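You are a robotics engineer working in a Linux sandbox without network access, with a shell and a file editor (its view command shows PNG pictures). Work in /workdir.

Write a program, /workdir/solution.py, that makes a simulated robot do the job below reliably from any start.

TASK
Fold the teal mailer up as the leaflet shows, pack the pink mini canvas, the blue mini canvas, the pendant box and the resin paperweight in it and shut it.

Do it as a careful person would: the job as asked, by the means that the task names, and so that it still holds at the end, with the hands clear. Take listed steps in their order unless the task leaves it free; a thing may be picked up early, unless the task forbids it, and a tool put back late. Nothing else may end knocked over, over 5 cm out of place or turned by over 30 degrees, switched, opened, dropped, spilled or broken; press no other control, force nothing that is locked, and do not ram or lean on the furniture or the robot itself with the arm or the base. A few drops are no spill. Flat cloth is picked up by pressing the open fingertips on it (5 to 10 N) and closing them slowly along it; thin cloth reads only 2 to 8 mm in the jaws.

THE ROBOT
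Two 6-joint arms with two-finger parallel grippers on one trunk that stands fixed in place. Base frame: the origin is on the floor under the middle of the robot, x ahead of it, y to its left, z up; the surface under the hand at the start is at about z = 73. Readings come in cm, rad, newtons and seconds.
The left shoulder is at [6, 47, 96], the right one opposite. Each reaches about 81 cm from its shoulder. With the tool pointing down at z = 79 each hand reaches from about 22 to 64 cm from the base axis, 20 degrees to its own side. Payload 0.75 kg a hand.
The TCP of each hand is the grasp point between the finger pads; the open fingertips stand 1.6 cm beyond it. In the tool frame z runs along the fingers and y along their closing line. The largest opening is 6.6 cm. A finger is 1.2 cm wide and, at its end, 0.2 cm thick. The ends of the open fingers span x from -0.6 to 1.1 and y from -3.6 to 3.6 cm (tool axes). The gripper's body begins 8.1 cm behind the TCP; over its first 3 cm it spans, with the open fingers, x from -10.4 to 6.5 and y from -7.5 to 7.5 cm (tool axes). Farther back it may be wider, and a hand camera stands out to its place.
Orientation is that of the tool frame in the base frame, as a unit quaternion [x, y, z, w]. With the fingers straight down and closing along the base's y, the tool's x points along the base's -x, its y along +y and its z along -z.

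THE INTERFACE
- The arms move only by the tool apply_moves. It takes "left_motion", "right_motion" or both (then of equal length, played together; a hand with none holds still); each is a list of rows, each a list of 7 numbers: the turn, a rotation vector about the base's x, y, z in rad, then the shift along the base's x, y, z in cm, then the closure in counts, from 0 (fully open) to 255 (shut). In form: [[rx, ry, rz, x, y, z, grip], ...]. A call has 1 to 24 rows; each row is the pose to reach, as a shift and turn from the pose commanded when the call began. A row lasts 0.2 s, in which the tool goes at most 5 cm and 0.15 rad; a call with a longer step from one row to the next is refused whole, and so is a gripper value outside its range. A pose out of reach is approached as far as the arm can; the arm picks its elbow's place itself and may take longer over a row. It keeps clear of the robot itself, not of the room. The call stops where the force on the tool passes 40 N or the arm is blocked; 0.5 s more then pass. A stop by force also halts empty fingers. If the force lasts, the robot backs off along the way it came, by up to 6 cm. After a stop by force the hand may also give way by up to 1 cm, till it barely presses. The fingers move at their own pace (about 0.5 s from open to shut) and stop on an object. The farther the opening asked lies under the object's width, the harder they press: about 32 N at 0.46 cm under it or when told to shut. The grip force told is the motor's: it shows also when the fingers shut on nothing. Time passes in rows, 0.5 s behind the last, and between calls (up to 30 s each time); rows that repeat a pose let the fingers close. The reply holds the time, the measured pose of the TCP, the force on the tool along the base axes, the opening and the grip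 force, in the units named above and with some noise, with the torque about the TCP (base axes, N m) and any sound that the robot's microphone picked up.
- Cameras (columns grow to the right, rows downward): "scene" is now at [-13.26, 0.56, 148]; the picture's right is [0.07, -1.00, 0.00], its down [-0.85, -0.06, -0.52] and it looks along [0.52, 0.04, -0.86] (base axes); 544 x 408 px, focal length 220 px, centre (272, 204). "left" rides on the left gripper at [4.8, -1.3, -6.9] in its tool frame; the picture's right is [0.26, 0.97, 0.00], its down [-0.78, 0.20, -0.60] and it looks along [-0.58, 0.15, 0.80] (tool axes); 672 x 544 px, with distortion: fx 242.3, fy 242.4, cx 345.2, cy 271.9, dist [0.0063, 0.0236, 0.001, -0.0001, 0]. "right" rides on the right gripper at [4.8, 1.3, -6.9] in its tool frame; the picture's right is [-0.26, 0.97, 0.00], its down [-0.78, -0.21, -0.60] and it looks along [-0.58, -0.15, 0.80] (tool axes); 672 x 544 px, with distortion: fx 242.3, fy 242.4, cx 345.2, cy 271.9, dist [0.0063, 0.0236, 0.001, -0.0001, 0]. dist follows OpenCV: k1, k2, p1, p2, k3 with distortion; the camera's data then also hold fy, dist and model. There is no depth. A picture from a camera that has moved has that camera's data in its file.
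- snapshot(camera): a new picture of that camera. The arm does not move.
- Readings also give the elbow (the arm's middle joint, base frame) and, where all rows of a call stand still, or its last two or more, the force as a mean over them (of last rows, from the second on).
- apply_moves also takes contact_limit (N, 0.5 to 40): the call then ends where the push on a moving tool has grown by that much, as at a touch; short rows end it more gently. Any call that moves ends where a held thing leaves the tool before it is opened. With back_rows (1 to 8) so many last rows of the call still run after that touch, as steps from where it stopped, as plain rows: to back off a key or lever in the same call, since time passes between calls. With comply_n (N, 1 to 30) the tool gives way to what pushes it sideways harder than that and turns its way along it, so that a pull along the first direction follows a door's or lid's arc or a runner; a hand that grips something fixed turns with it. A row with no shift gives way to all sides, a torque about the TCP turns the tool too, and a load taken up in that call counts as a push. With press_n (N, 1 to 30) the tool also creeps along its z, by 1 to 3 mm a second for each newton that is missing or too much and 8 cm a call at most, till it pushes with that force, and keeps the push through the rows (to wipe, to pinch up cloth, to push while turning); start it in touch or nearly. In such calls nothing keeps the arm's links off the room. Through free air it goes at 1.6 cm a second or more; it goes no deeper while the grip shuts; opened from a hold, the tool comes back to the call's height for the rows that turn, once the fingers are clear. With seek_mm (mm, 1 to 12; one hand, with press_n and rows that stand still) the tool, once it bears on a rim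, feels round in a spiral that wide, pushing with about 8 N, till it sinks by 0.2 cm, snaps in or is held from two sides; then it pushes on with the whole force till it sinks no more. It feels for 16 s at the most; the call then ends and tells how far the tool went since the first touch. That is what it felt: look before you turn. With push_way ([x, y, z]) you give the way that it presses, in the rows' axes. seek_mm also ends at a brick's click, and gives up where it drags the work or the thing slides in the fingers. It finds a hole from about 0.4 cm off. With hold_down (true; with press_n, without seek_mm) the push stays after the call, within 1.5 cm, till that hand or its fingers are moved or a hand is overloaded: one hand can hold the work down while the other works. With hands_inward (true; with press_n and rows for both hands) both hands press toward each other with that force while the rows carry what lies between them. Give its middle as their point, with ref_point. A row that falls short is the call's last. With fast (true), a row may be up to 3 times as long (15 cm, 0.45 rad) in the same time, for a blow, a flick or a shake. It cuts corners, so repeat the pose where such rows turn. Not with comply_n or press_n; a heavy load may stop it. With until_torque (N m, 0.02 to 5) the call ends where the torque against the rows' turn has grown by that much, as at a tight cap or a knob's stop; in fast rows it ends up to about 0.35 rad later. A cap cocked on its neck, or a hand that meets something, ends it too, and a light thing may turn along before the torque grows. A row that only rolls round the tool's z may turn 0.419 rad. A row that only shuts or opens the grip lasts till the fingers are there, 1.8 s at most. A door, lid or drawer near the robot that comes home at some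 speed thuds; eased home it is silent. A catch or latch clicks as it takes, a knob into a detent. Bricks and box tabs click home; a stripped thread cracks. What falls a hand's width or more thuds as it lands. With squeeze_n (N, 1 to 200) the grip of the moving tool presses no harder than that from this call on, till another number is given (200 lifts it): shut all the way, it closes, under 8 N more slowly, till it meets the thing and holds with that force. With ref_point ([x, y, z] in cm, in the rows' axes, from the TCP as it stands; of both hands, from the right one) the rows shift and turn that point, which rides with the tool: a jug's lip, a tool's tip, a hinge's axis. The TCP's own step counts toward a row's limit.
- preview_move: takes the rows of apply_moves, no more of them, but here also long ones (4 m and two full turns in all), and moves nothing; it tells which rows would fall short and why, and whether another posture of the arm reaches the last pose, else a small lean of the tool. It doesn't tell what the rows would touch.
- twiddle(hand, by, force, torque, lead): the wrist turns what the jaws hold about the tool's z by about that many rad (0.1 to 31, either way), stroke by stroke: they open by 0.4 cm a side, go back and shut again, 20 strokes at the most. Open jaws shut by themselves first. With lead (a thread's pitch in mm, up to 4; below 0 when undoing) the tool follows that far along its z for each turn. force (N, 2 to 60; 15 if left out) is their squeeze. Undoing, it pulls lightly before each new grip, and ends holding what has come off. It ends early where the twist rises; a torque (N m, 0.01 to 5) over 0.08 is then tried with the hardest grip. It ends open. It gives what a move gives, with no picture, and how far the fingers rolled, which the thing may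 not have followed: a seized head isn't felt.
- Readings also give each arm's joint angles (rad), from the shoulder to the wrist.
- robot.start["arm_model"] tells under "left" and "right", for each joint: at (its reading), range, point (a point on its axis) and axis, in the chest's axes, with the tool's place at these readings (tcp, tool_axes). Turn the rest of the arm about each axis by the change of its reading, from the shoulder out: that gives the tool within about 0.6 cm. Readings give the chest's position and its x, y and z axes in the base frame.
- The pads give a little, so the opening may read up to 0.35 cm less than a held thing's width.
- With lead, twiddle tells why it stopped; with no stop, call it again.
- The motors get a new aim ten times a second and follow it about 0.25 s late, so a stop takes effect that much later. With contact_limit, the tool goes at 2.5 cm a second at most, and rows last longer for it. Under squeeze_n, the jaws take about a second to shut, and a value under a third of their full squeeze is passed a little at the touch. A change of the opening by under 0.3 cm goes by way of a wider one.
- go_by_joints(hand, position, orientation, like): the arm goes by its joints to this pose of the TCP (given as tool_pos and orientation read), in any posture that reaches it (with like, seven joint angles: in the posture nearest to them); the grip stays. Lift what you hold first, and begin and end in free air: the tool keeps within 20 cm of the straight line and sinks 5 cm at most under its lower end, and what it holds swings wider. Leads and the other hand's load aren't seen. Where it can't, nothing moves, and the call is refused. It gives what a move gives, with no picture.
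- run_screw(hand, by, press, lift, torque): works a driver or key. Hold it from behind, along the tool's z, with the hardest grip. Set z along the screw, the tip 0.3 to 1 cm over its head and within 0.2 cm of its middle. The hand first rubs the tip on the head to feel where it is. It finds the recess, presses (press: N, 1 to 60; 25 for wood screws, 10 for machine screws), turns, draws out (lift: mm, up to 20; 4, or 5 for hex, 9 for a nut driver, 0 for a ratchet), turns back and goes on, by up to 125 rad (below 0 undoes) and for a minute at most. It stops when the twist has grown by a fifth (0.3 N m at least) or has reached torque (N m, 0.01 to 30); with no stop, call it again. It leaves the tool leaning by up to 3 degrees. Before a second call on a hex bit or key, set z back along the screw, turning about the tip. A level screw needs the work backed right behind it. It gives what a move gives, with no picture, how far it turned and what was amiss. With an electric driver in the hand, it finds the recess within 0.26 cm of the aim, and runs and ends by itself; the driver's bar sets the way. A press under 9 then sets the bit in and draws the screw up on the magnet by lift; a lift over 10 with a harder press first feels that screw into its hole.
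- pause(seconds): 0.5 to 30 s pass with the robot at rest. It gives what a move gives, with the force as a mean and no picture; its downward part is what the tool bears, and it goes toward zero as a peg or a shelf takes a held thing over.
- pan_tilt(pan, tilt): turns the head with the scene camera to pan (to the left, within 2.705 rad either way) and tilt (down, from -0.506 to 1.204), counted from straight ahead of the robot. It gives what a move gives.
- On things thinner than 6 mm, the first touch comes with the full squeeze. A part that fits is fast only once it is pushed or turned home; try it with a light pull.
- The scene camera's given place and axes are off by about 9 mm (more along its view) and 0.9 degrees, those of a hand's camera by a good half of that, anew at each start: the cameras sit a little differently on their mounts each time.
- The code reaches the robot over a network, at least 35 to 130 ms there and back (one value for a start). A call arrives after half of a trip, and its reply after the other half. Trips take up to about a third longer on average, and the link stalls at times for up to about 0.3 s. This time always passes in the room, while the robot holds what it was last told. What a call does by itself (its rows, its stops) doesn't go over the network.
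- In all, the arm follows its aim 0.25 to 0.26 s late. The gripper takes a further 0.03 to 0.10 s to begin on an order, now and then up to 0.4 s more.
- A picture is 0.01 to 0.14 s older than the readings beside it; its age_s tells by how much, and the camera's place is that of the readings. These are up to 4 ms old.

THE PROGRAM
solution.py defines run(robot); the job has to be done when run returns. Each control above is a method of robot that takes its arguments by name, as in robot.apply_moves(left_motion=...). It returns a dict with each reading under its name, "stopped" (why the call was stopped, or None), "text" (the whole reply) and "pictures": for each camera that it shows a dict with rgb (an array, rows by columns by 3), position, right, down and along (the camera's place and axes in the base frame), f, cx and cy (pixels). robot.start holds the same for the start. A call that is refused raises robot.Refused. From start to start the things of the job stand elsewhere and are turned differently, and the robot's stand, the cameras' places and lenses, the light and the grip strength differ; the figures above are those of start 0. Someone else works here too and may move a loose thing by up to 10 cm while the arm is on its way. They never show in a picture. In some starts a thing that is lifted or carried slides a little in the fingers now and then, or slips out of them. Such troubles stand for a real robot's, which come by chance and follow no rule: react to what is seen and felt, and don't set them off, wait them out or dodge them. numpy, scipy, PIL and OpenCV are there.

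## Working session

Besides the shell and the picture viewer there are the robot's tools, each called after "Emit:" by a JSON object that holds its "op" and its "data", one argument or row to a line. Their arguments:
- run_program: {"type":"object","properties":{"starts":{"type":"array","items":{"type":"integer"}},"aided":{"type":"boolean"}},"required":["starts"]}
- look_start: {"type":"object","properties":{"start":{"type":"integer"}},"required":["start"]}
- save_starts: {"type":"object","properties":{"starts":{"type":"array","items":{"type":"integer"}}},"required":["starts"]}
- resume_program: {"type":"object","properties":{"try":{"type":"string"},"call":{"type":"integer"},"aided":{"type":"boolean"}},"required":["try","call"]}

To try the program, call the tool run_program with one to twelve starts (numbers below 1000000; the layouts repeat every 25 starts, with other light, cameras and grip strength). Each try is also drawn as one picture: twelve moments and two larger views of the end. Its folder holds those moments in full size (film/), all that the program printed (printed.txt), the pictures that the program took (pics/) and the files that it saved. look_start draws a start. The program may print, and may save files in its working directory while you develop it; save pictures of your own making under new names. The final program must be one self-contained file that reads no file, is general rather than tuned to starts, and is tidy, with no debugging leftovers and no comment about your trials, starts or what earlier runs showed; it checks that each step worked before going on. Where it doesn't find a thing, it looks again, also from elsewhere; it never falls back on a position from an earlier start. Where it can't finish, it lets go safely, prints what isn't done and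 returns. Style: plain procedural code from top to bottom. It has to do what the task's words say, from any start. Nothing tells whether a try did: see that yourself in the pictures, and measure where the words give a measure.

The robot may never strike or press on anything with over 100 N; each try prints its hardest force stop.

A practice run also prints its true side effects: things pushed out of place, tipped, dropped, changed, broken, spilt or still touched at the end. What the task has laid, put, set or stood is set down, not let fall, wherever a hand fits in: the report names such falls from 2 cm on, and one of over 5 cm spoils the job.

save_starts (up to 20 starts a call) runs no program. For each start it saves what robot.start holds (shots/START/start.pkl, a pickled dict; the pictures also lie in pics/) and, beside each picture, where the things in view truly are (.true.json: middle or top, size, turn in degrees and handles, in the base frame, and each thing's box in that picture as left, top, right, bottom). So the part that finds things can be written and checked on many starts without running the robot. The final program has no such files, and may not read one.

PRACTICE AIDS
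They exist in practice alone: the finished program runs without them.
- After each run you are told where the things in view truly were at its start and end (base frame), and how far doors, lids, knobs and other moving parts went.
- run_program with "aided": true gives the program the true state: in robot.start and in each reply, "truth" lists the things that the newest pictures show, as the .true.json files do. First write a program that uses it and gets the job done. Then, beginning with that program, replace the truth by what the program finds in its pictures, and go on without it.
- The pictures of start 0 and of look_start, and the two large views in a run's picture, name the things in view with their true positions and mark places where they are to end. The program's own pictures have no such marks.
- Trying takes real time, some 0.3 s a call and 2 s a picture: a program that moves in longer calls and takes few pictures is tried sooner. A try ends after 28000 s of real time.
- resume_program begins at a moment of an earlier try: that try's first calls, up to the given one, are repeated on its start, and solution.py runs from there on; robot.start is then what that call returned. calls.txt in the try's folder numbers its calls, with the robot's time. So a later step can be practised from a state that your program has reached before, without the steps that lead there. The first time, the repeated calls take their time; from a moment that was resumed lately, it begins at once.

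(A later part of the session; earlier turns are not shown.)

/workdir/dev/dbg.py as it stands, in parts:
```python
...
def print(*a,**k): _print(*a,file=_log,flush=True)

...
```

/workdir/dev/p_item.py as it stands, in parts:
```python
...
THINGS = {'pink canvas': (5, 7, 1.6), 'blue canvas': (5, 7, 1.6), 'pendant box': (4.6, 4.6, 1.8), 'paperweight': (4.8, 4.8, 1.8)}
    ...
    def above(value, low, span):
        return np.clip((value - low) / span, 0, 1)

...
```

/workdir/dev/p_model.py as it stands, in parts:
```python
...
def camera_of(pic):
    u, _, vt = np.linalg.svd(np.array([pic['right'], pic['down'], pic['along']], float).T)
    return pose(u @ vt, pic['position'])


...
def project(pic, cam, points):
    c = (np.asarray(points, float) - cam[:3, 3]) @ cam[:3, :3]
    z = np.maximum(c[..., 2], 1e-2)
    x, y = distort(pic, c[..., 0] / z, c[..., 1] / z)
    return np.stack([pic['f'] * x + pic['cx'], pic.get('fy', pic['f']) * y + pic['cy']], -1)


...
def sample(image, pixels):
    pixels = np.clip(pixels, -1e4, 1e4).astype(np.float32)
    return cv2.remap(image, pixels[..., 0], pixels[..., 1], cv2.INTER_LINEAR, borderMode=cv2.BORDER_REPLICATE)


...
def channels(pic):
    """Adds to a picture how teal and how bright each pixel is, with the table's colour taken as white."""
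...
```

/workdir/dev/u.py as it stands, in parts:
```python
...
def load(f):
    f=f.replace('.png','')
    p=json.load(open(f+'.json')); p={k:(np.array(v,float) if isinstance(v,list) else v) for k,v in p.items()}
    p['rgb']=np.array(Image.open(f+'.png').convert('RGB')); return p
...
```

```bash
cd /workdir/dev; cat dbg.py p_item.py t26.py k8.py j1.py f3.py; cat off.py mk.sh last.sh
```

```text
import pickle,time,os
np.set_printoptions(precision=2,suppress=True,linewidth=200)
TR={}
_note=note
def note(r):
    for e in r.get('truth',[]): TR[e['name']]=e
    if 'truth' in r: S['truth']=r['truth']
    if 'heard' in r.get('text',''): print('   HEARD',NC[0],[l for l in r['text'].split('\n') if 'heard' in l])
    if r.get('stopped'): print('  STOP',NC[0],str(r['stopped'])[:130])
    elif 'text' in r:
        x=[l for l in extra(r) if 'heard' not in l]
        if x: print('   TEXT',NC[0],x)
    return _note(r)
SHORT={'front wall':'front','back wall':'back','lid':'lid','tuck flap':'tuck'}
for _s,_S in (('left','L'),('right','R')):
    for _a,_b in (('front ear','fear'),('back ear','bear'),('outer wall','outer'),('wall top','top'),('inner wall','inner'),('lid wing','wing')): SHORT[_s+' '+_a]=_b+_S
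def tangles(cur=True):
    return {SHORT[e['name'][12:]]:e['now'] for e in (S.get('truth',[]) if cur else TR.values()) if 'now' in e}
def fmt(d,lim=1.5): return ' '.join(f"{n}={a:.0f}" for n,a in sorted(d.items()) if abs(a)>=lim)
def angs():
    m=TR.get('teal mailer'); s='' if m is None else f"{m['centre']} y{m['yaw']:.0f} t{m['tilt']:.0f} "
    return s+fmt(tangles())
def extra(r):
    return [l[:260] for l in r['text'].split('\n') if not any(l.startswith(k) for k in ('t:','left_','right_','chest','head','left joints','right joints','stops so','stopped in','taken'))]
def show(tag,h='left',tip=None):
    r=S['now']; tip=tip_of() if tip is None else tip
    print(f"{NC[0]} {tag} {h[0]} {where(h,tip).round(1)} F{np.array(r[h+'_ft_force']).round(0)} w{r[h+'_grip_width']:.1f} | {angs()}",*extra(r))
def true_mailer():
    m=TR['teal mailer']; S['mailer']=flat_pose(*m['centre'][:2],m['yaw'])
_look=look; NL=[0]
def look(hand,*a,**k):
    t=time.process_time(); M0=S['mailer']; A0=dict(S['angles']); g0=np.linalg.inv(M0)@true_pose(hand)@S['mount'][hand]
    ok=_look(hand,*a,**k); pic,cam,ang,n,tot,w=S['fit']; M=S['mailer']; m=TR.get('teal mailer'); ta=tangles()
    e='' if m is None else f"err {M[:2,3]-m['centre'][:2]} {wrap(yaw_of(M)-m['yaw']):.1f}"
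    d=' '.join(f"{q}={v:.0f}"+(f"({ta[q]:.0f})" if q in ta else '') for q,v in ang.items() if q in ((a[0] if a else k.get('loose')) or {}))
    print(f"{NC[0]} look{NL[0]} {hand[0]} {'ok' if ok else 'FAIL'} {n}/{tot} {e} {d} tw{np.degrees(w[3:6]).round(1)} sh{w[6:].round(1)} {time.process_time()-t:.1f}s")
    pickle.dump(dict(pic={q:v for q,v in pic.items() if q not in('white','teal','light','is_teal','grid')},guess=g0,before=A0,cam=cam,angles=ang,args=(a,k),truth=tangles(False),hand=hand,ok=ok),open(f'look{NL[0]:03d}.pkl','wb')); NL[0]+=1
    if not ok and CHEAT:
        snapshot('scene'); true_mailer(); S['angles'].update(tangles()); return True
    return ok
CHEAT=False
NC=[0]
class Spy:
    def __init__(s,r): s.r=r; s.start=r.start; s.Refused=r.Refused
    def __getattr__(s,n):
        def f(**k):
            NC[0]+=1
            try: r=getattr(s.r,n)(**k)
            except s.Refused as e: print('  REFUSED',NC[0],n,str(e)[:200]); raise
            if n=='go_by_joints': print('  joints',NC[0],k['hand'],np.degrees(k['like']).round(),'->',np.degrees(r[k['hand']+'_joint angles']).round(),'t',S['now']['t'],r['t'])
            return r
        return f
def checkpoint(name):
    print('CHECKPOINT',name,NC[0],'t',S['now']['t'])
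    pickle.dump(({k:v for k,v in S.items() if k not in('robot','now','fit')},NC[0],TR),open(f'cp_{name}.pkl','wb'))
def restore(robot,path):
    st,NC[0],tr=pickle.load(open(path,'rb')); S.update(st); TR.update(tr); S['robot']=Spy(robot); note(robot.start); S.setdefault('usual',dict(S['twist'])); S.setdefault('unsure',{'left':1.3,'right':3.5})
_print=print; _log=open('log.txt','a')
def print(*a,**k): _print(*a,file=_log,flush=True)

def rep(t,tip=None,cam='left',h='left'):
    snapshot(cam); show(t,h,tip=tip)
def both(t,tip=None,side='L'):
    a={}
    if S['grip']['right']>200: snapshot('right'); a=tangles()
    snapshot('left'); a.update(tangles()); r=S['now']; m=TR['teal mailer']
    print(f"{NC[0]} {t} {where('left',corner() if tip is None else tip).round(1)} F{np.array(r['left_ft_force']).round(0)} R{np.array(r['right_ft_force']).round(0)} w{r['left_grip_width']:.2f} | {m['centre']} y{m['yaw']:.0f} t{m['tilt']:.0f}",' '.join(f'{k}={v:.1f}' for k,v in sorted(a.items()) if k in('front','back','lid') or k[-1]==side))


# ---------------------------------------------------------------- finding the things to pack
# name -> width, length, height
THINGS = {'pink canvas': (5, 7, 1.6), 'blue canvas': (5, 7, 1.6), 'pendant box': (4.6, 4.6, 1.8), 'paperweight': (4.8, 4.8, 1.8)}
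BOARD = 1.1


def colour_of(name, pic):
    """How well each pixel has the colour that marks a thing, from 0 to 1."""
    white = channels(pic)['white']
    r, g, b = np.moveaxis(white / (white.sum(2, keepdims=True) + 0.15), 2, 0)
    lit = np.clip((white.max(2) - 0.2) * 8, 0, 1)

    def above(value, low, span):
        return np.clip((value - low) / span, 0, 1)

    if name == 'pink canvas':
        return lit * above(r - g, 0.04, 0.1) * above(b - g + 0.12 * (r - g), -0.01, 0.03)
    if name == 'blue canvas':
        return lit * above(b - r, 0.03, 0.08) * above(b - g - 0.12 * (g - r), 0.0, 0.04)
    redness = (r - g) / np.maximum(r - b, 0.05)
    if name == 'pendant box':
        return lit * above(r - b, 0.16, 0.06) * above(redness, 0.38, 0.06) * above(-redness, -0.66, 0.06)
    return lit * above(r - b, 0.12, 0.15) * above(redness, 0.63, 0.06) * above(-redness, -0.98, 0.1)


def spot_thing(name, pic, cam, centre, span, top):
    """The middle of the place that has most of a thing's colour, within a span of a centre, and how much it has."""
    offs = np.arange(-span, span + 0.01, 0.25)
    grid = np.stack(np.broadcast_arrays(centre[0] + offs[:, None], centre[1] + offs, top), -1)
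    uv = project(pic, cam, grid)
    marks = sample(colour_of(name, pic).astype(np.float32), uv) * in_picture(pic, uv, 2)
    disc = cv2.getStructuringElement(cv2.MORPH_ELLIPSE, (25, 25)).astype(np.float32)
    ring = np.pad(disc, 10) - 0.7 * (cv2.getStructuringElement(cv2.MORPH_ELLIPSE, (45, 45)) - cv2.dilate(np.pad(disc, 10), np.ones((7, 7))))
    score = cv2.GaussianBlur(cv2.filter2D(marks.astype(np.float32), -1, ring / disc.sum()), (0, 0), 2)
    return grid[np.unravel_index(score.argmax(), score.shape)], score.max()


def rim_of(name):
    """Points round a thing's top face, and their outward normals."""
    width, length, _ = THINGS[name]
    if name == 'paperweight':
        normals = np.array([(cosine(a), sine(a), 0) for a in range(0, 360, 8)])
        return normals * width / 2, normals
    along = np.linspace(-0.44, 0.44, 12)
    points = [(s * width / 2, f * length, 0) for s in (-1, 1) for f in along] + [(f * width, s * length / 2, 0) for s in (-1, 1) for f in along]
    return np.array(points), np.repeat([(-1, 0, 0), (1, 0, 0), (0, -1, 0), (0, 1, 0)], 12, 0).astype(float)


def fit_thing(name, pic, cam, near):
    """The pose of a thing's top face that best matches the edges in a picture, and how well it does (0 to 1)."""
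    points, normals = rim_of(name)
    white = channels(pic)['white']
    sight = unit(near - cam[:3, 3])

    def score(trials, reach):
        c, s = np.cos(trials[:, 3:4]), np.sin(trials[:, 3:4])

        def seen(rim):
            world = np.stack([c * rim[:, 0] - s * rim[:, 1], s * rim[:, 0] + c * rim[:, 1], 0 * c + rim[:, 2]], -1)
            return sample(white, project(pic, cam, world + (near + trials[:, :3] * (1, 1, 0) + trials[:, 2:3] * sight / sight[2])[:, None]))

        inner, outer = seen(points - reach * normals), seen(points + reach * normals)
        step = inner.min(2) - outer.max(2) if 'canvas' in name else np.abs(inner - outer).max(2)
        return np.clip(step / 0.15, -0.3, 1).mean(1) - 0.04 * np.sum(trials[:, :2] ** 2, 1) - 0.02 * trials[:, 2] ** 2

    def grid(*axes):
        return np.array(np.meshgrid(*axes)).reshape(4, -1).T

    turns = [0] if name == 'paperweight' else np.radians(np.arange(0, 90 if name == 'pendant box' else 180, 6))
    trials = grid(*[np.arange(-1.2, 1.21, 0.3)] * 2, [-1, 0, 1], turns)
    best = trials[score(trials, 0.25).argmax()]
    for size, reach in ((0.12, 0.16), (0.06, 0.1), (0.04, 0.08)):
        steps = np.arange(-2, 3) * size
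        trials = best + grid(steps, steps, 3 * steps, steps / 4 * (len(turns) > 1))
        scores = score(trials, reach)
        best = trials[scores >= scores.max() - 0.01].mean(0)
    return pose(turn_about(UP, np.degrees(best[3])), near + best[:3] * (1, 1, 0) + best[2] * sight / sight[2]), scores.max()
exec(open('/workdir/dev/off.py').read()); exec(open('/workdir/dev/p_item.py').read())
import glob,json,time
TN={'pink canvas':'pink mini canvas','blue canvas':'blue mini canvas','pendant box':'pendant box','paperweight':'resin paperweight'}
for n in range(25):
    st=pickle.load(open(f'/workdir/shots/{n}/start.pkl','rb')); row=f'{n:2d}'
    for c in ('scene','right'):
        pic=st['pictures'][c]; d=json.load(open(glob.glob(f'/workdir/shots/{n}/pics/*{c}.true.json')[0])); d=d if isinstance(d,list) else d.get('things',d); T={e['name']:e for e in d}
        row+=' ||'
        for name in THINGS:
            p,sc=spot_thing(name,pic,camera_of(pic),(45,-8),28,75.7); e=T.get(TN[name])
            row+=f' {sc:.2f}/'+('--- ' if e is None else f"{np.linalg.norm(p[:2]-e['centre'][:2]):4.1f}")
            if c=='right' and e is not None:
                F,q=fit_thing(name,pic,camera_of(pic),p); per={'paperweight':1,'pendant box':90}.get(name,180)
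                row+=f"[{q:.2f} {(yaw_of(F)-e['yaw']+per/2)%per-per/2:3.0f} z{F[2,3]-e['foot_top_z'][1]:4.1f}]"
    print(row)
def run(robot):
    restore(robot,'/workdir/runs/072_start14/cp_station2.pkl'); side='L'
    S['angles'].update(front=87)
    move('left',side_start(side))
    hold_lid('R'); lean_lid(S['angles']['back']); rep('wing',cam='scene',h='right')
    look('left', {'outerL': 4, 'back': 2,'lid':2}, 1)
    checkpoint('anchored2')
    raise_side('L'); checkpoint('held2')
    straddle(side,((-20,-28),(-20,-28),(-10,-20),(0,-12),(10,-4),(20,4),(32,9),(44,9)))
    straddle(side,((52,6),(60,3),(66,0),(66,0)))
    checkpoint('astride2')
    move('left', astride(side,0.6,28), touching=True, step=0.5, turn=0.05); both('low')
    move('left', *[aim_of('left')] * 5, grip=255, squeeze_n=200, touching=True); both('hard')
    move('left', *[aim_of('left')] * 3, grip=counts(2.2), touching=True); both('open')
    checkpoint('squeezed2')
    for z, pitch in ((1.7,40),(1.7, 45), (1.0, 47)):
        move('left', astride(side,z, pitch), astride(side,z, pitch), touching=True, step=0.5, turn=0.05)
    both('low')
    move('left', astride(side,2.5, 40), touching=True); rebase('left'); both('off'); leave_lid(); both('free'); checkpoint('homeL')
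CHEAT=True
def tilted(side, slope):
    """The mailer's pose when it is tipped up on a side wall's crease."""
    out = outward(side)
    turn = turn_about(np.cross(UP, out), slope)
    return S['mailer'] @ pose(turn, out * 9.82 - turn @ out * 9.82)

def crease_sides(goal):
    rest = S['angles']['front']
    by = wrap(yaw_of(goal) - yaw_of(S['mailer']))
    def grasp(s):
        return np.linalg.inv(S['mailer']) @ on_flap(FRONT, s, rest)
    s = better_way_round(lambda s: [on_flap(FRONT, s, rest, 8.5), goal @ grasp(s)])
    take_flap(FRONT, 'front', s)
    g = grasp(s)
    move('left', *[M @ g for M in slide_way(S['mailer'], goal, by)], touching=True)
    S['mailer'] = goal
    for side in 'RL':
        for a,b in ((0,20),(20,45),(45,68)):
            move('left', *[tilted(side, c) @ g for c in np.linspace(a,b,5)[1:]], touching=True, turn=0.09)
            snapshot('scene'); show('tilt %s %d'%(side,b))
        wait(20)
        move('left', *[tilted(side, c) @ g for c in np.linspace(68,0,12)[1:]], touching=True, turn=0.09)
        snapshot('scene'); show('back')
    leave_flap(FRONT, 'front', s, rest)
    S['angles'].update(outerR=40,outerL=40)
    return see_mailer({'front': 8,'outerR':20,'outerL':20,'back':8}, 2)
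def run(robot):
    restore(robot,'/workdir/runs/045_start14/cp_fearR.pkl')
    print(crease_sides(flat_pose(40,40,90))); checkpoint('creased'); snapshot('scene'); show('end')
def run(robot):
    begin(Spy(robot)); note(robot.start)
    print(find_mailer()); print(bring_blank()); checkpoint('brought')
    if not raise_flap(NOTCH,'front',4.9): return
    checkpoint('lifted')
    for _ in range(2):
        carry(flat_pose(40.2,42.5,180)); g=gap(flat_pose(40.2,42.5,180),S['mailer'])
        if np.linalg.norm(g[3:])<1 and abs(g[2])<0.07: break
    checkpoint('carried')
    swing_back_wall(); checkpoint('swung'); park('left'); snapshot('scene'); show('end')
import pickle
for f in 'p_head p_model p_see p_finger p_arm p_move p_look p_ops p_side'.split(): exec(open(f'/workdir/dev/{f}.py').read())
np.set_printoptions(precision=2,suppress=True,linewidth=200)
def cp(path):
    st,_,tr=pickle.load(open('/workdir/runs/'+path+'.pkl','rb')); S.update(st); return tr
def _box(x,y,z,d=0.9):
    g=np.array(np.meshgrid(*[np.linspace(a,b,int((b-a)/d)+2) for a,b in (x,y,z)],indexing='ij')).reshape(3,-1).T
    lo,hi=g.min(0),g.max(0); return g[((g==lo)|(g==hi)).any(1)]
PARTS={'rail':_box((-2,2.3),(-7.5,7.5),(-11.7,-8.1)),'cube':_box((4,6.5),(-2.3,2.3),(-10,-7)),'wrist':_box((-2.5,2.5),(-2.5,2.5),(-24,-11.7)),
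 'box':_box((-2.2,2.2),(-2.3,2.3),(-1.6,1.6))@turn_about([0,1,0],-30).T+[-8.5,0,-10.9]}
def finger_points(w,s):
    P=[]
    for t in np.arange(0,9.7,0.5):
        x0,x1=max(-0.2-0.03*t-0.3*max(0,t-3),-1.8),min(0.85+0.21*t,1.9); y1=min(0.2+0.416*t,3.1)
        P+=[(x,s*(w/2+y),1.64-t) for x in np.linspace(x0,x1,4) for y in np.linspace(0,y1,4)]
    return np.array(P)
FAR=[cv2.distanceTransform((CHART!=k).astype(np.uint8),cv2.DIST_L2,5)/20 for k in range(len(NAMES))]
def clearance(T,angles,w=0.3,skip=(),skip_fingers=()):
    """T: tool pose in the mailer frame -> sorted list of (gap, part, panel)"""
    out=[]; sh=fold(angles)
    for part,P in {**PARTS,'f+':finger_points(w,1),'f-':finger_points(w,-1)}.items():
        Q=P@T[:3,:3].T+T[:3,3]; out.append((round(Q[:,2].min(),1),part,'table'))
        for k,n in enumerate(NAMES):
            if n in skip or (part[0]=='f' and n in skip_fingers): continue
            L=(Q-sh[1][k])@sh[0][k]; c=np.clip((L[:,0]+24)*20,0,959).astype(int); r=np.clip((L[:,1]+14)*20,0,899).astype(int)
            out.append((round(max(0,np.hypot(FAR[k][r,c],L[:,2]).min()-0.14),1),part,n))
    return sorted(out)
def rel(T): return np.linalg.inv(S['mailer'])@T
def worst(lst,n=3): return ' '.join(f'{g:.1f}:{p}/{q}' for g,p,q in lst[:n])
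HANDPTS=np.vstack(list(PARTS.values()))[::7]
def trouble(hand,poses,detail=False):
    bad,q=plan_posture(hand,poses); qs=[]; T=as_read(hand,poses[0]); keep=0
    if bad>3 and not detail: return bad
    for goal in poses:
        for T in between(T,as_read(hand,goal),8,0.3):
            if detail: q=inverse(S['chain'][hand],T,q)[0]; qs.append(q)
            P=HANDPTS@T[:3,:3].T+T[:3,3]; low=P[P[:,2]<90]
            keep=max(keep,0.3*max(0,22-low[:,0].min()) if len(low) else 0)
    return (bad+keep,np.degrees(np.array(qs))) if detail else bad+keep
def footprint(M,angles):
    P=rim_points(fold(angles),np.array([0,0,50.]),RIM)[0]@M[:3,:3].T+M[:3,3]; return P.min(0),P.max(0)
#!/bin/bash
cd /workdir/dev; cat p_head.py p_model.py p_see.py p_finger.py p_arm.py p_move.py p_look.py p_ops.py p_side.py dbg.py "$@" > ../solution.py; python3 -m py_compile ../solution.py; date
#!/bin/bash
# last.sh [grep -v pattern] : logs of the newest run
cd /workdir; date; n=$(ls -d runs/* | tail -1 | sed 's/_.*//'); for d in ${n}_*; do echo "== $d"; grep -v -E "${1:-^$}" $d/log.txt | cut -c1-${2:-230}; done
```

```bash
cd /workdir; ls runs/074_start14 runs/074_start14/pics | tail -40; cat runs/074_start14/log.txt | tail -20; ls start0/pics; ls shots | head -40
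```

```text
391_left.json
391_left.png
393_right.json
393_right.png
394_left.json
394_left.png
396_right.json
396_right.png
397_left.json
397_left.png
399_right.json
399_right.png
400_left.json
400_left.png
402_right.json
402_right.png
403_left.json
403_left.png
405_right.json
405_right.png
406_left.json
406_left.png
408_right.json
408_right.png
409_left.json
409_left.png
411_right.json
411_right.png
412_left.json
412_left.png
416_right.json
416_right.png
417_left.json
417_left.png
419_right.json
419_right.png
420_left.json
420_left.png
423_left.json
423_left.png
334 look0 r ok 195/233 err [-0.05  0.18] 0.2 lid=0 back=85 tw[-2.1 -0.9  3.3] sh[ 2.1 -2.1  0. ] 0.2s
339 wing r [ 8.7  7.4 12.6] F[-3. -5.  7.] w0.2 | [41.8, 28.7, 73.3] y-131 t1 bearR=90 innerR=96 outerR=90 topR=83
340 look1 l ok 113/211 err [ 0.01 -0.11] 1.1 lid=-0(-0) back=85 outerL=28 tw[-1.8  1.6  0.6] sh[-0.  -0.   0.2] 0.1s
CHECKPOINT anchored2 340 t 578.6
344 65 [-14.8   3.9   8.6] F[18.  3. -6.] R[-2. -3.  6.] w0.00 | [42.1, 28.6, 73.3] y-132 t1 bearL=84.6 fearL=85.5 innerL=3.9 lid=0.4 outerL=59.1 topL=4.5 wingL=-0.9
347 b165 [-8.8  4.1  7.1] F[6. 4. 6.] R[-2. -6.  8.] w0.00 | [41.6, 28.5, 73.1] y-130 t0 bearL=90.1 fearL=90.1 innerL=5.6 lid=0.3 outerL=90.5 topL=10.1 wingL=-0.9
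350 over [-8.5  4.1  6.6] F[-11.   1.   5.] R[-3. -4.  6.] w5.15 | [41.6, 28.5, 73.2] y-129 t0 bearL=90.0 fearL=90.0 innerL=11.2 lid=0.4 outerL=90.4 topL=43.0 wingL=-0.9
CHECKPOINT held2 350 t 586.4
353 44 [-8.4  4.5  4.1] F[ 0. -3.  6.] R[-2. -2.  7.] w4.32 | [41.5, 28.5, 73.2] y-129 t0 back=85.2 bearL=89.5 fearL=89.3 innerL=45.5 outerL=88.4 topL=95.3 wingL=-0.9
356 66 [-8.3  4.1  1.7] F[-8. -1.  6.] R[-1. -3.  5.] w3.07 | [41.6, 28.6, 73.2] y-129 t0 back=85.3 bearL=89.4 fearL=89.4 innerL=66.4 outerL=89.0 topL=94.9 wingL=-0.9
CHECKPOINT astride2 356 t 593.7
359 low [-8.4  4.8  1.4] F[-17.  -4.  15.] R[0. 0. 5.] w3.23 | [42.0, 28.5, 73.2] y-131 t0 back=85.3 bearL=89.4 fearL=89.4 innerL=66.5 outerL=89.0 topL=94.9 wingL=-0.9
362 hard [-8.8  4.9  1.5] F[-11.  -4.  12.] R[2. 0. 4.] w0.86 | [42.1, 28.5, 73.1] y-132 t0 back=85.1 bearL=89.5 fearL=89.6 innerL=108.6 outerL=89.9 topL=71.5 wingL=-0.9
365 open [-8.8  4.9  1.5] F[ 0. -0.  1.] R[ 0. -2.  6.] w2.24 | [42.2, 28.5, 73.2] y-132 t0 back=85.1 bearL=89.5 fearL=89.5 innerL=102.8 outerL=89.6 topL=76.3 wingL=-0.9
CHECKPOINT squeezed2 365 t 599.4
   HEARD 368 ['heard: click, click']
370 low [-9.   4.4  1.6] F[ 1. -6. 10.] R[1. 2. 4.] w2.38 | [42.1, 28.6, 73.2] y-131 t0 bearL=89.5 fearL=89.5 innerL=99.1 lid=0.0 outerL=89.6 topL=81.3 wingL=-0.9
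373 off [-9.4  4.   2.7] F[-2.  0. -8.] R[-0. -1.  4.] w2.28 | [42.3, 28.9, 73.5] y-131 t2 bearL=89.5 fearL=89.5 innerL=98.0 lid=0.3 outerL=89.6 topL=81.7 wingL=-0.9
376 free [-9.6  4.3  3.1] F[ 1. -0. -8.] R[ 5. 12. -7.] w2.24 | [42.4, 28.9, 73.1] y-131 t0 back=84.9 bearL=89.5 fearL=89.5 front=86.7 innerL=97.5 lid=0.3 outerL=89.5 topL=81.7 wingL=-0.9
CHECKPOINT homeL 376 t 608.1
000_left.json
000_left.png
000_right.json
000_right.png
000_scene.json
000_scene.png
0
1
10
11
12
13
14
15
16
17
18
19
2
20
21
22
23
24
3
4
5
6
7
8
9
```

View /workdir/start0/pics/000_right.png

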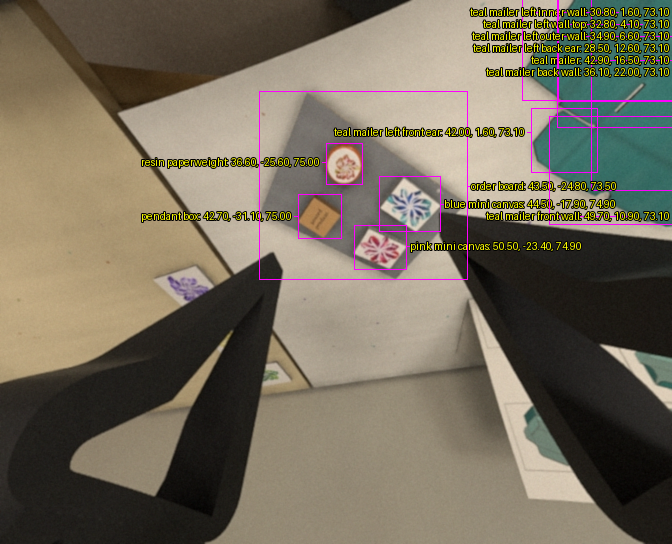

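```bash
cd /workdir/dev; cat > t27.py <<'E'
exec(open('/workdir/dev/off.py').read()); exec(open('/workdir/dev/p_item.py').read())
import glob,json,time
TN={'pink canvas':'pink mini canvas','blue canvas':'blue mini canvas','pendant box':'pendant box','paperweight':'resin paperweight'}
rows=[]
for n in range(25):
    st=pickle.load(open(f'/workdir/shots/{n}/start.pkl','rb')); tiles=[]
    for c in ('scene','right'):
        pic=st['pictures'][c]; d=json.load(open(glob.glob(f'/workdir/shots/{n}/pics/*{c}.true.json')[0])); d=d if isinstance(d,list) else d.get('things',d); T={e['name']:e for e in d}
        channels(pic)
        for name in THINGS:
            e=T.get(TN[name])
            if e is None: tiles.append(np.zeros((64,64,3),np.uint8)); continue
            offs=np.linspace(-5,5,64); g=np.stack(np.broadcast_arrays(e['centre'][0]-offs[:,None],e['centre'][1]-offs,75.8),-1)
            tiles.append(np.clip(sample(pic['white'],project(pic,camera_of(pic),g))*200,0,255).astype(np.uint8))
    rows.append(np.hstack(tiles))
rows.append(0*rows[0])
cv2.imwrite('m.png',np.hstack([np.vstack(rows[:13]),np.vstack(rows[13:])])[...,::-1])
E
python3 t27.py
```

```text
(no output)
```

View /workdir/dev/m.png

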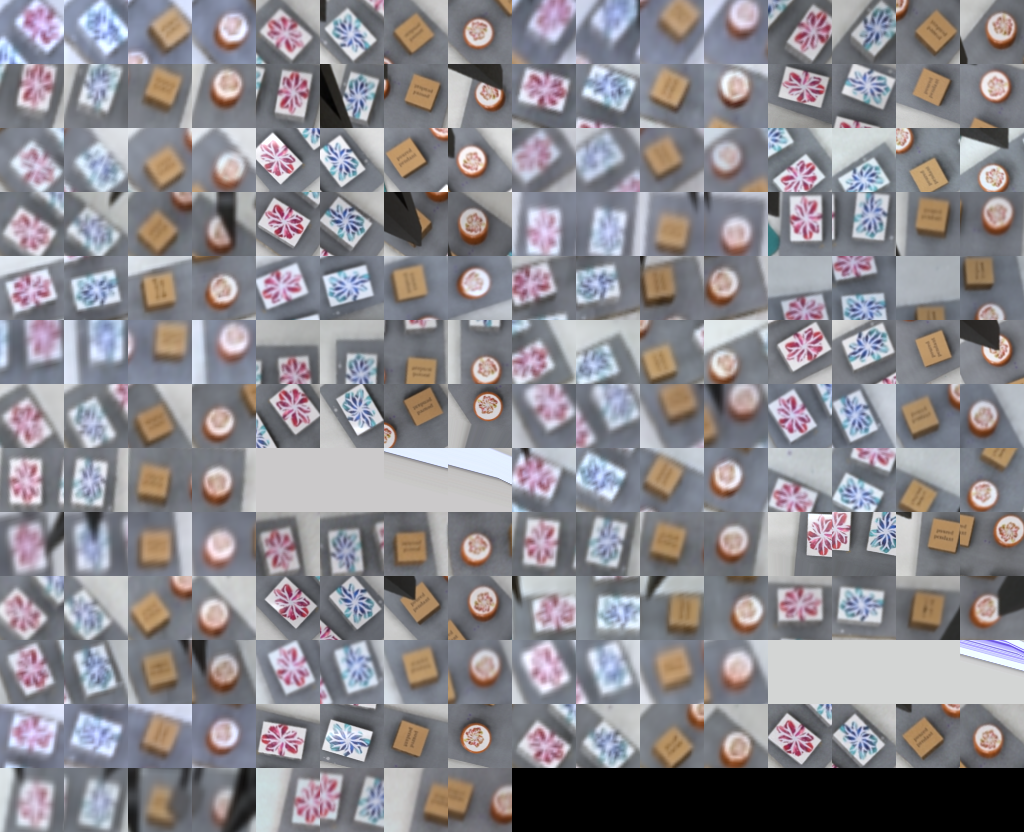

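```bash
cd /workdir/dev; cat > t28.py <<'E'
exec(open('/workdir/dev/off.py').read()); exec(open('/workdir/dev/p_item.py').read())
import glob,json,time
TN={'pink canvas':'pink mini canvas','blue canvas':'blue mini canvas','pendant box':'pendant box','paperweight':'resin paperweight'}
for n in range(25):
    st=pickle.load(open(f'/workdir/shots/{n}/start.pkl','rb')); row=f'{n:2d}'
    for c in ('scene','right'):
        pic=st['pictures'][c]; d=json.load(open(glob.glob(f'/workdir/shots/{n}/pics/*{c}.true.json')[0])); d=d if isinstance(d,list) else d.get('things',d); T={e['name']:e for e in d}
        channels(pic); row+=' ||'
        for name in ('pendant box','paperweight'):
            e=T.get(TN[name])
            if e is None: row+=' '*20; continue
            offs=np.linspace(-4,4,40); g=np.stack(np.broadcast_arrays(e['centre'][0]-offs[:,None],e['centre'][1]-offs,75.8),-1)
            P=sample(pic['white'],project(pic,camera_of(pic),g)).reshape(-1,3); N=P/(P.sum(1,keepdims=True)+0.15)
            k=np.argsort(N[:,2]-N[:,0])[:300 if name=='pendant box' else 100]; m=np.median(N[k],0)
            row+=f" rb{m[0]-m[2]:.2f} red{(m[0]-m[1])/(m[0]-m[2]):.2f} v{np.median(P[k].max(1)):.2f};"
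        P=sample(pic['white'],project(pic,camera_of(pic),np.array([[[x,y,73] for x in np.arange(40,55,2.)] for y in np.arange(-62,-52,2.)]))).reshape(-1,3); m=np.median(P/(P.sum(1,keepdims=True)+.15),0)
        row+=f" wood rb{m[0]-m[2]:.2f} red{(m[0]-m[1])/(m[0]-m[2]+1e-6):5.2f} v{np.median(P.max(1)):.2f}"
    print(row)
E
python3 t28.py
```

```text
 0 || rb0.14 red0.46 v0.92; rb0.21 red0.69 v0.65; wood rb0.02 red 0.32 v0.97 || rb0.18 red0.46 v0.90; rb0.16 red0.68 v0.78; wood rb0.07 red 0.30 v0.87
 1 || rb0.18 red0.45 v0.88; rb0.27 red0.67 v0.59; wood rb0.02 red 0.33 v0.92 || rb0.18 red0.47 v0.90; rb0.26 red0.66 v0.67; wood rb-0.00 red-0.82 v0.95
 2 || rb0.17 red0.47 v0.93; rb0.17 red0.72 v0.70; wood rb0.02 red 0.36 v0.95 || rb0.18 red0.47 v0.97; rb0.20 red0.71 v0.77; wood rb0.07 red 0.29 v0.87
 3 || rb0.19 red0.47 v0.84; rb0.19 red0.73 v0.53; wood rb0.06 red 0.25 v0.97 || rb0.12 red0.54 v0.43; rb0.36 red0.64 v0.52; wood rb0.07 red 0.28 v0.93
 4 || rb0.17 red0.45 v0.90; rb0.24 red0.66 v0.66; wood rb0.05 red 0.28 v0.94 || rb0.16 red0.44 v0.92; rb0.18 red0.71 v0.68; wood rb0.04 red 0.24 v0.92
 5 || rb0.15 red0.45 v0.90; rb0.12 red0.85 v0.72; wood rb0.03 red 0.19 v0.96 || rb0.17 red0.45 v0.86; rb0.11 red0.75 v0.88; wood rb0.04 red 0.42 v0.26
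 6 || rb0.18 red0.48 v0.83; rb0.20 red0.66 v0.64; wood rb0.06 red 0.31 v0.85 || rb0.19 red0.49 v0.81; rb0.25 red0.67 v0.75; wood rb0.01 red 0.72 v0.80
 7 || rb0.19 red0.46 v0.86; rb0.25 red0.67 v0.57; wood rb0.07 red 0.27 v0.97 || rb0.01 red0.53 v0.99; rb0.01 red0.62 v0.99; wood rb0.00 red 0.44 v1.01
 8 || rb0.17 red0.49 v0.90; rb0.13 red0.83 v0.73; wood rb0.06 red 0.28 v0.97 || rb0.19 red0.47 v0.83; rb0.24 red0.68 v0.73; wood rb0.07 red 0.31 v0.88
 9 || rb0.18 red0.46 v0.90; rb0.21 red0.71 v0.62; wood rb0.06 red 0.29 v0.94 || rb0.17 red0.47 v0.88; rb0.27 red0.68 v0.59; wood rb0.07 red 0.31 v0.81
10 || rb0.18 red0.45 v0.79; rb0.25 red0.66 v0.53; wood rb0.05 red 0.23 v0.93 || rb0.17 red0.44 v0.89; rb0.24 red0.68 v0.64; wood rb0.05 red 0.27 v0.92
11 || rb0.15 red0.51 v0.88; rb0.17 red0.77 v0.63; wood rb-0.00 red-0.95 v0.94 || rb0.19 red0.49 v0.86; rb0.25 red0.66 v0.76; wood rb0.07 red 0.32 v0.86
12 || rb0.14 red0.44 v0.81; rb0.09 red0.84 v0.59; wood rb0.05 red 0.21 v0.96 || rb0.17 red0.47 v0.80; rb0.26 red0.69 v0.57; wood rb0.01 red 0.71 v0.18
13 || rb0.14 red0.47 v0.89; rb0.13 red0.84 v0.61; wood rb0.02 red 0.38 v0.98 || rb0.18 red0.46 v0.86; rb0.30 red0.65 v0.58; wood rb0.04 red 0.09 v0.86
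14 || rb0.16 red0.46 v0.91; rb0.16 red0.79 v0.51; wood rb0.05 red 0.24 v0.97 || rb0.17 red0.47 v0.92; rb0.18 red0.70 v0.76; wood rb0.00 red 0.99 v0.86
15 || rb0.16 red0.48 v0.87; rb0.11 red0.81 v0.64; wood rb0.05 red 0.35 v0.91 || rb0.16 red0.42 v0.98; rb0.12 red0.69 v0.86; wood rb0.06 red 0.19 v0.93
16 || rb0.15 red0.47 v0.88; rb0.11 red0.85 v0.79; wood rb0.04 red 0.36 v1.07 || rb0.18 red0.45 v0.84; rb0.28 red0.67 v0.59; wood rb0.06 red 0.28 v0.99
17 || rb0.17 red0.46 v0.76; rb0.26 red0.66 v0.58; wood rb0.06 red 0.34 v0.98 || rb0.01 red0.09 v0.73; rb0.17 red0.45 v0.67; wood rb0.02 red-0.40 v0.99
18 || rb0.16 red0.43 v0.90; rb0.10 red0.67 v0.89; wood rb0.06 red 0.21 v0.93 || rb0.17 red0.46 v0.94; rb0.22 red0.69 v0.73; wood rb0.07 red 0.29 v0.87
19 || rb0.16 red0.48 v0.82; rb0.14 red0.78 v0.58; wood rb0.05 red 0.29 v1.00 || rb0.16 red0.45 v0.83; rb0.28 red0.66 v0.53; wood rb0.04 red 0.24 v1.02
20 || rb0.16 red0.46 v0.86; rb0.23 red0.66 v0.67; wood rb0.05 red 0.17 v0.98 || rb0.17 red0.43 v0.87; rb0.17 red0.48 v0.84; wood rb0.01 red 0.23 v0.22
21 || rb0.19 red0.44 v0.83; rb0.24 red0.68 v0.57; wood rb0.07 red 0.25 v0.93 || rb0.18 red0.46 v0.89; rb0.23 red0.66 v0.81; wood rb0.06 red 0.22 v0.92
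22 || rb0.18 red0.43 v0.80; rb0.24 red0.65 v0.65; wood rb0.06 red 0.18 v0.95 || rb0.19 red0.45 v0.80; rb0.27 red0.65 v0.68; wood rb0.06 red 0.29 v0.91
23 || rb0.17 red0.47 v0.91; rb0.17 red0.75 v0.69; wood rb0.05 red 0.24 v0.97 || rb-0.00 red1.28 v1.07; rb-0.00 red0.45 v1.05; wood rb-0.00 red-0.90 v1.02
24 || rb0.19 red0.45 v0.83; rb0.20 red0.65 v0.74; wood rb0.07 red 0.26 v0.87 || rb0.19 red0.46 v0.88; rb0.29 red0.65 v0.70; wood rb0.07 red 0.27 v0.84
```

```bash
cd /workdir/dev; python3 - <<'E'
s=open('p_item.py').read()
s=s.replace("""        return lit * above(r - b, 0.16, 0.06) * above(redness, 0.38, 0.06) * above(-redness, -0.66, 0.06)
    return lit * above(r - b, 0.12, 0.15) * above(redness, 0.63, 0.06) * above(-redness, -0.98, 0.1)""",
"""        return above(white[..., 0], 0.5, 0.15) * above(r - b, 0.09, 0.05) * above(redness, 0.34, 0.05) * above(-redness, -0.59, 0.05)
    return lit * above(r - b, 0.04, 0.08) * above(redness, 0.57, 0.05) * above(-redness, -0.98, 0.1)""")
open('p_item.py','w').write(s)
E
python3 t26.py
```

```text
 0 || 0.19/ 1.8 0.42/ 1.7 0.40/ 0.9 0.21/ 1.3 || 0.31/ 0.7[0.78   1 z 0.2] 0.32/ 0.3[0.83  -1 z 0.4] 0.67/ 0.4[0.89   1 z-0.2] 0.25/ 0.5[0.93   0 z-0.5]
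 1 || 0.28/ 2.2 0.29/ 2.2 0.64/ 1.5 0.36/ 0.5 || 0.36/ 1.1[0.84   1 z 0.0] 0.32/ 1.1[0.65   1 z-0.4] 0.64/ 1.3[0.98   1 z-0.6] 0.28/ 1.7[0.70   0 z-0.3]
 2 || 0.08/ 1.3 0.42/ 3.0 0.64/ 1.5 0.28/ 3.0 || 0.28/ 1.5[0.98  -2 z-0.2] 0.31/ 1.8[0.89  -2 z-0.3] 0.67/ 1.5[0.99  -2 z-0.2] 0.27/ 1.2[0.89   0 z-0.2]
 3 || 0.18/ 1.3 0.25/ 1.4 0.67/ 1.4 0.32/ 2.8 || 0.38/ 0.5[0.93   1 z-0.0] 0.37/ 1.0[0.87   1 z-0.1] 0.11/ 0.5[0.40  17 z 0.5] 0.42/ 1.2[0.85   0 z-0.6]
 4 || 0.25/ 0.4 0.50/ 0.3 0.65/ 0.5 0.30/ 1.4 || 0.26/ 1.3[0.68   3 z 1.2] 0.42/ 0.6[0.77   2 z 0.8] 0.69/ 1.3[0.75   3 z 0.3] 0.17/ 1.6[0.94   0 z-0.4]
 5 || 0.13/ 3.4 0.51/ 3.3 0.51/ 2.3 0.13/ 0.9 || 0.31/ 3.8[0.63  -2 z-1.2] 0.32/ 3.7[0.63  -2 z-1.3] 0.63/ 3.2[0.91  -2 z-0.8] 0.27/ 3.6[0.86   0 z-0.2]
 6 || 0.24/ 1.4 0.21/ 1.0 0.65/ 1.5 0.30/ 2.2 || 0.37/ 1.7[0.92   2 z 0.7] 0.28/ 1.7[0.92   1 z-0.2] 0.67/ 1.9[1.00   1 z-0.1] 0.24/ 2.1[0.99   0 z-0.6]
 7 || 0.24/ 0.9 0.22/ 1.1 0.64/ 0.9 0.41/ 2.2 || 0.00/40.5[-0.04   3 z 0.5] 0.43/32.5[-0.05 -81 z 0.2] 0.00/54.4[0.00  -2 z-0.2] 0.00/48.7[0.00   0 z-0.2]
 8 || 0.17/ 0.7 0.40/ 0.4 0.65/ 1.0 0.17/ 2.4 || 0.30/ 1.6[0.51   2 z-0.3] 0.24/ 1.4[0.62   1 z-0.0] 0.68/ 0.9[0.72   2 z-0.4] 0.31/ 1.4[0.83   0 z-0.6]
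 9 || 0.19/ 1.6 0.24/ 2.1 0.66/ 1.8 0.33/ 3.1 || 0.36/ 1.2[0.96   0 z-0.1] 0.37/ 1.0[0.86   1 z 0.4] 0.59/ 1.2[0.88   2 z-0.2] 0.34/ 0.6[0.93   0 z-0.5]
10 || 0.29/ 0.5 0.48/ 0.5 0.59/ 0.3 0.40/ 1.0 || 0.24/ 1.1[0.53  -1 z 1.2] 0.48/ 1.0[0.27  -1 z 1.5] 0.68/ 1.0[0.62  -1 z 0.4] 0.30/ 0.6[0.71   0 z-0.5]
11 || 0.12/ 0.6 0.39/ 0.4 0.50/ 0.1 0.17/ 1.3 || 0.37/ 1.3[0.94   1 z 0.2] 0.26/ 1.1[0.94   1 z 0.3] 0.66/ 0.8[1.00   1 z-0.3] 0.29/ 0.7[1.00   0 z-0.3]
12 || 0.05/ 0.6 0.19/ 0.7 0.36/ 1.1 0.11/ 2.5 || 0.28/ 3.8[0.60  -2 z 0.9] 0.30/ 3.9[0.62  -2 z 1.2] 0.67/ 4.1[0.53  -1 z-0.1] 0.44/ 4.3[0.44   0 z 0.1]
13 || 0.14/ 3.9 0.53/ 3.9 0.50/ 2.3 0.13/ 0.7 || 0.37/ 1.9[0.74  -5 z 1.6] 0.38/ 2.3[0.64  -4 z 1.5] 0.71/ 1.3[0.92  -4 z 0.3] 0.37/ 1.6[0.91   0 z-0.3]
14 || 0.33/ 1.3 0.51/ 1.5 0.62/ 1.2 0.23/ 0.3 || 0.32/ 1.6[0.96   0 z 0.4] 0.29/ 1.6[0.83  -0 z 1.0] 0.66/ 1.5[0.98   1 z-0.2] 0.22/ 1.5[0.99   0 z-0.4]
15 || 0.08/ 1.4 0.39/ 1.9 0.57/ 1.6 0.11/ 2.2 || 0.28/ 2.6[0.90   1 z-0.7] 0.37/ 3.2[0.76  -0 z-0.8] 0.64/ 2.8[1.00   0 z-0.3] 0.21/ 3.3[0.95   0 z-0.4]
16 || 0.06/ 1.5 0.30/ 1.1 0.52/ 1.5 0.18/ 3.6 || 0.30/ 1.2[0.86   2 z 0.9] 0.38/ 1.7[0.77   1 z 1.3] 0.70/ 1.4[0.70   2 z 0.5] 0.33/ 0.8[0.62   0 z-0.3]
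17 || 0.29/ 2.3 0.44/ 2.0 0.60/ 2.1 0.36/ 2.5 || 0.24/ 3.8[0.53  -6 z-1.2] 0.42/ 3.0[0.56  -6 z-0.9] 0.51/ 5.3[0.56  -5 z-0.4] 0.22/ 5.5[0.78   0 z-0.2]
18 || 0.19/ 2.4 0.36/ 2.9 0.58/ 2.9 0.28/ 3.7 || 0.36/ 1.5[0.93   0 z 0.7] 0.38/ 1.2[0.82   1 z 1.1] 0.65/ 1.0[1.00   1 z-0.4] 0.25/ 1.0[0.73   0 z-0.3]
19 || 0.12/ 2.3 0.30/ 2.9 0.60/ 2.7 0.23/ 1.6 || 0.28/ 1.0[0.77   0 z 0.2] 0.43/ 1.3[0.54  -0 z 0.1] 0.63/ 1.3[0.77   0 z-0.1] 0.28/ 2.0[0.61   0 z 0.0]
20 || 0.23/ 1.7 0.53/ 1.7 0.57/ 1.4 0.27/ 2.1 || 0.24/ 3.3[0.62  -1 z-0.9] 0.41/ 2.5[0.60  -0 z-0.5] 0.58/ 3.2[0.65   0 z-1.3] 0.22/ 3.3[0.83   0 z-0.4]
21 || 0.22/ 0.4 0.27/ 0.4 0.65/ 0.6 0.33/ 1.2 || 0.28/ 3.8[0.95   4 z-0.7] 0.31/ 4.0[0.92   4 z 0.0] 0.67/ 2.9[0.99   5 z-0.3] 0.32/ 3.4[0.95   0 z-0.2]
22 || 0.14/ 2.1 0.38/ 2.1 0.63/ 2.1 0.30/ 2.3 || 0.31/ 0.7[0.73  -4 z 0.7] 0.33/ 0.8[0.73  -4 z 0.7] 0.67/ 0.0[0.57  -4 z-0.1] 0.33/ 1.7[0.69   0 z-0.3]
23 || 0.10/ 1.1 0.43/ 0.9 0.63/ 0.5 0.32/ 1.2 || 0.00/37.4[0.20 -42 z-0.1] 0.00/36.1[0.20 -35 z-0.1] 0.00/47.9[0.22 -32 z 0.0] 0.00/47.0[0.07   0 z 0.1]
24 || 0.31/ 1.7 0.39/ 1.6 0.67/ 2.0 0.42/ 3.1 || 0.37/ 0.8[0.97  -0 z 0.3] 0.34/ 0.9[0.87  -1 z-0.0] 0.68/ 0.8[0.99  -1 z-0.1] 0.35/ 1.2[0.90   0 z-0.7]
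```

```bash
cd /workdir; python3 - <<'E'
import json,glob
d=json.load(open(glob.glob('shots/14/pics/*scene.true.json')[0]))
d=d if isinstance(d,list) else d
for e in (d if isinstance(d,list) else d.get('things',d)):
    if not e['name'].startswith('teal mailer '): print(e)
if isinstance(d,dict): print({k:v for k,v in d.items() if k!='things'})
E
ls runs/074_start14; cat runs/074_start14/printed.txt | tail -20
```

```text
{'name': 'teal mailer', 'centre': [38.6, 31.0, 73.1], 'size': [19.6, 11.8, 0.3], 'yaw': -27.0, 'tilt': 0, 'foot_top_z': [73.0, 73.3], 'box': [213, 207, 266, 248]}
{'name': 'pink mini canvas', 'centre': [28.1, -7.0, 74.9], 'size': [5.0, 7.0, 1.6], 'yaw': -15.0, 'tilt': 0, 'foot_top_z': [74.1, 75.7], 'box': [314, 258, 338, 280]}
{'name': 'blue mini canvas', 'centre': [36.0, -9.1, 74.9], 'size': [5.0, 7.0, 1.6], 'yaw': -22.0, 'tilt': 0, 'foot_top_z': [74.1, 75.7], 'box': [323, 242, 345, 262]}
{'name': 'pendant box', 'centre': [31.6, 3.4, 75.0], 'size': [4.6, 4.6, 1.8], 'yaw': -25.0, 'tilt': 0, 'foot_top_z': [74.1, 75.9], 'box': [291, 245, 308, 262]}
{'name': 'resin paperweight', 'centre': [39.5, 1.3, 75.0], 'size': [4.8, 4.8, 1.8], 'yaw': -19.0, 'tilt': 0, 'foot_top_z': [74.1, 75.9], 'box': [302, 232, 315, 244]}
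{'name': 'order board', 'centre': [33.8, -2.6, 73.5], 'size': [17.0, 26.0, 1.1], 'yaw': -19.0, 'tilt': 0, 'foot_top_z': [73.0, 74.1], 'box': [276, 224, 356, 290]}
{'time_s': 0.0}
calls.txt
cp_anchored2.pkl
cp_astride2.pkl
cp_held2.pkl
cp_homeL.pkl
cp_squeezed2.pkl
film
film.png
log.txt
look000.pkl
look001.pkl
pics
printed.txt
solution.py
```

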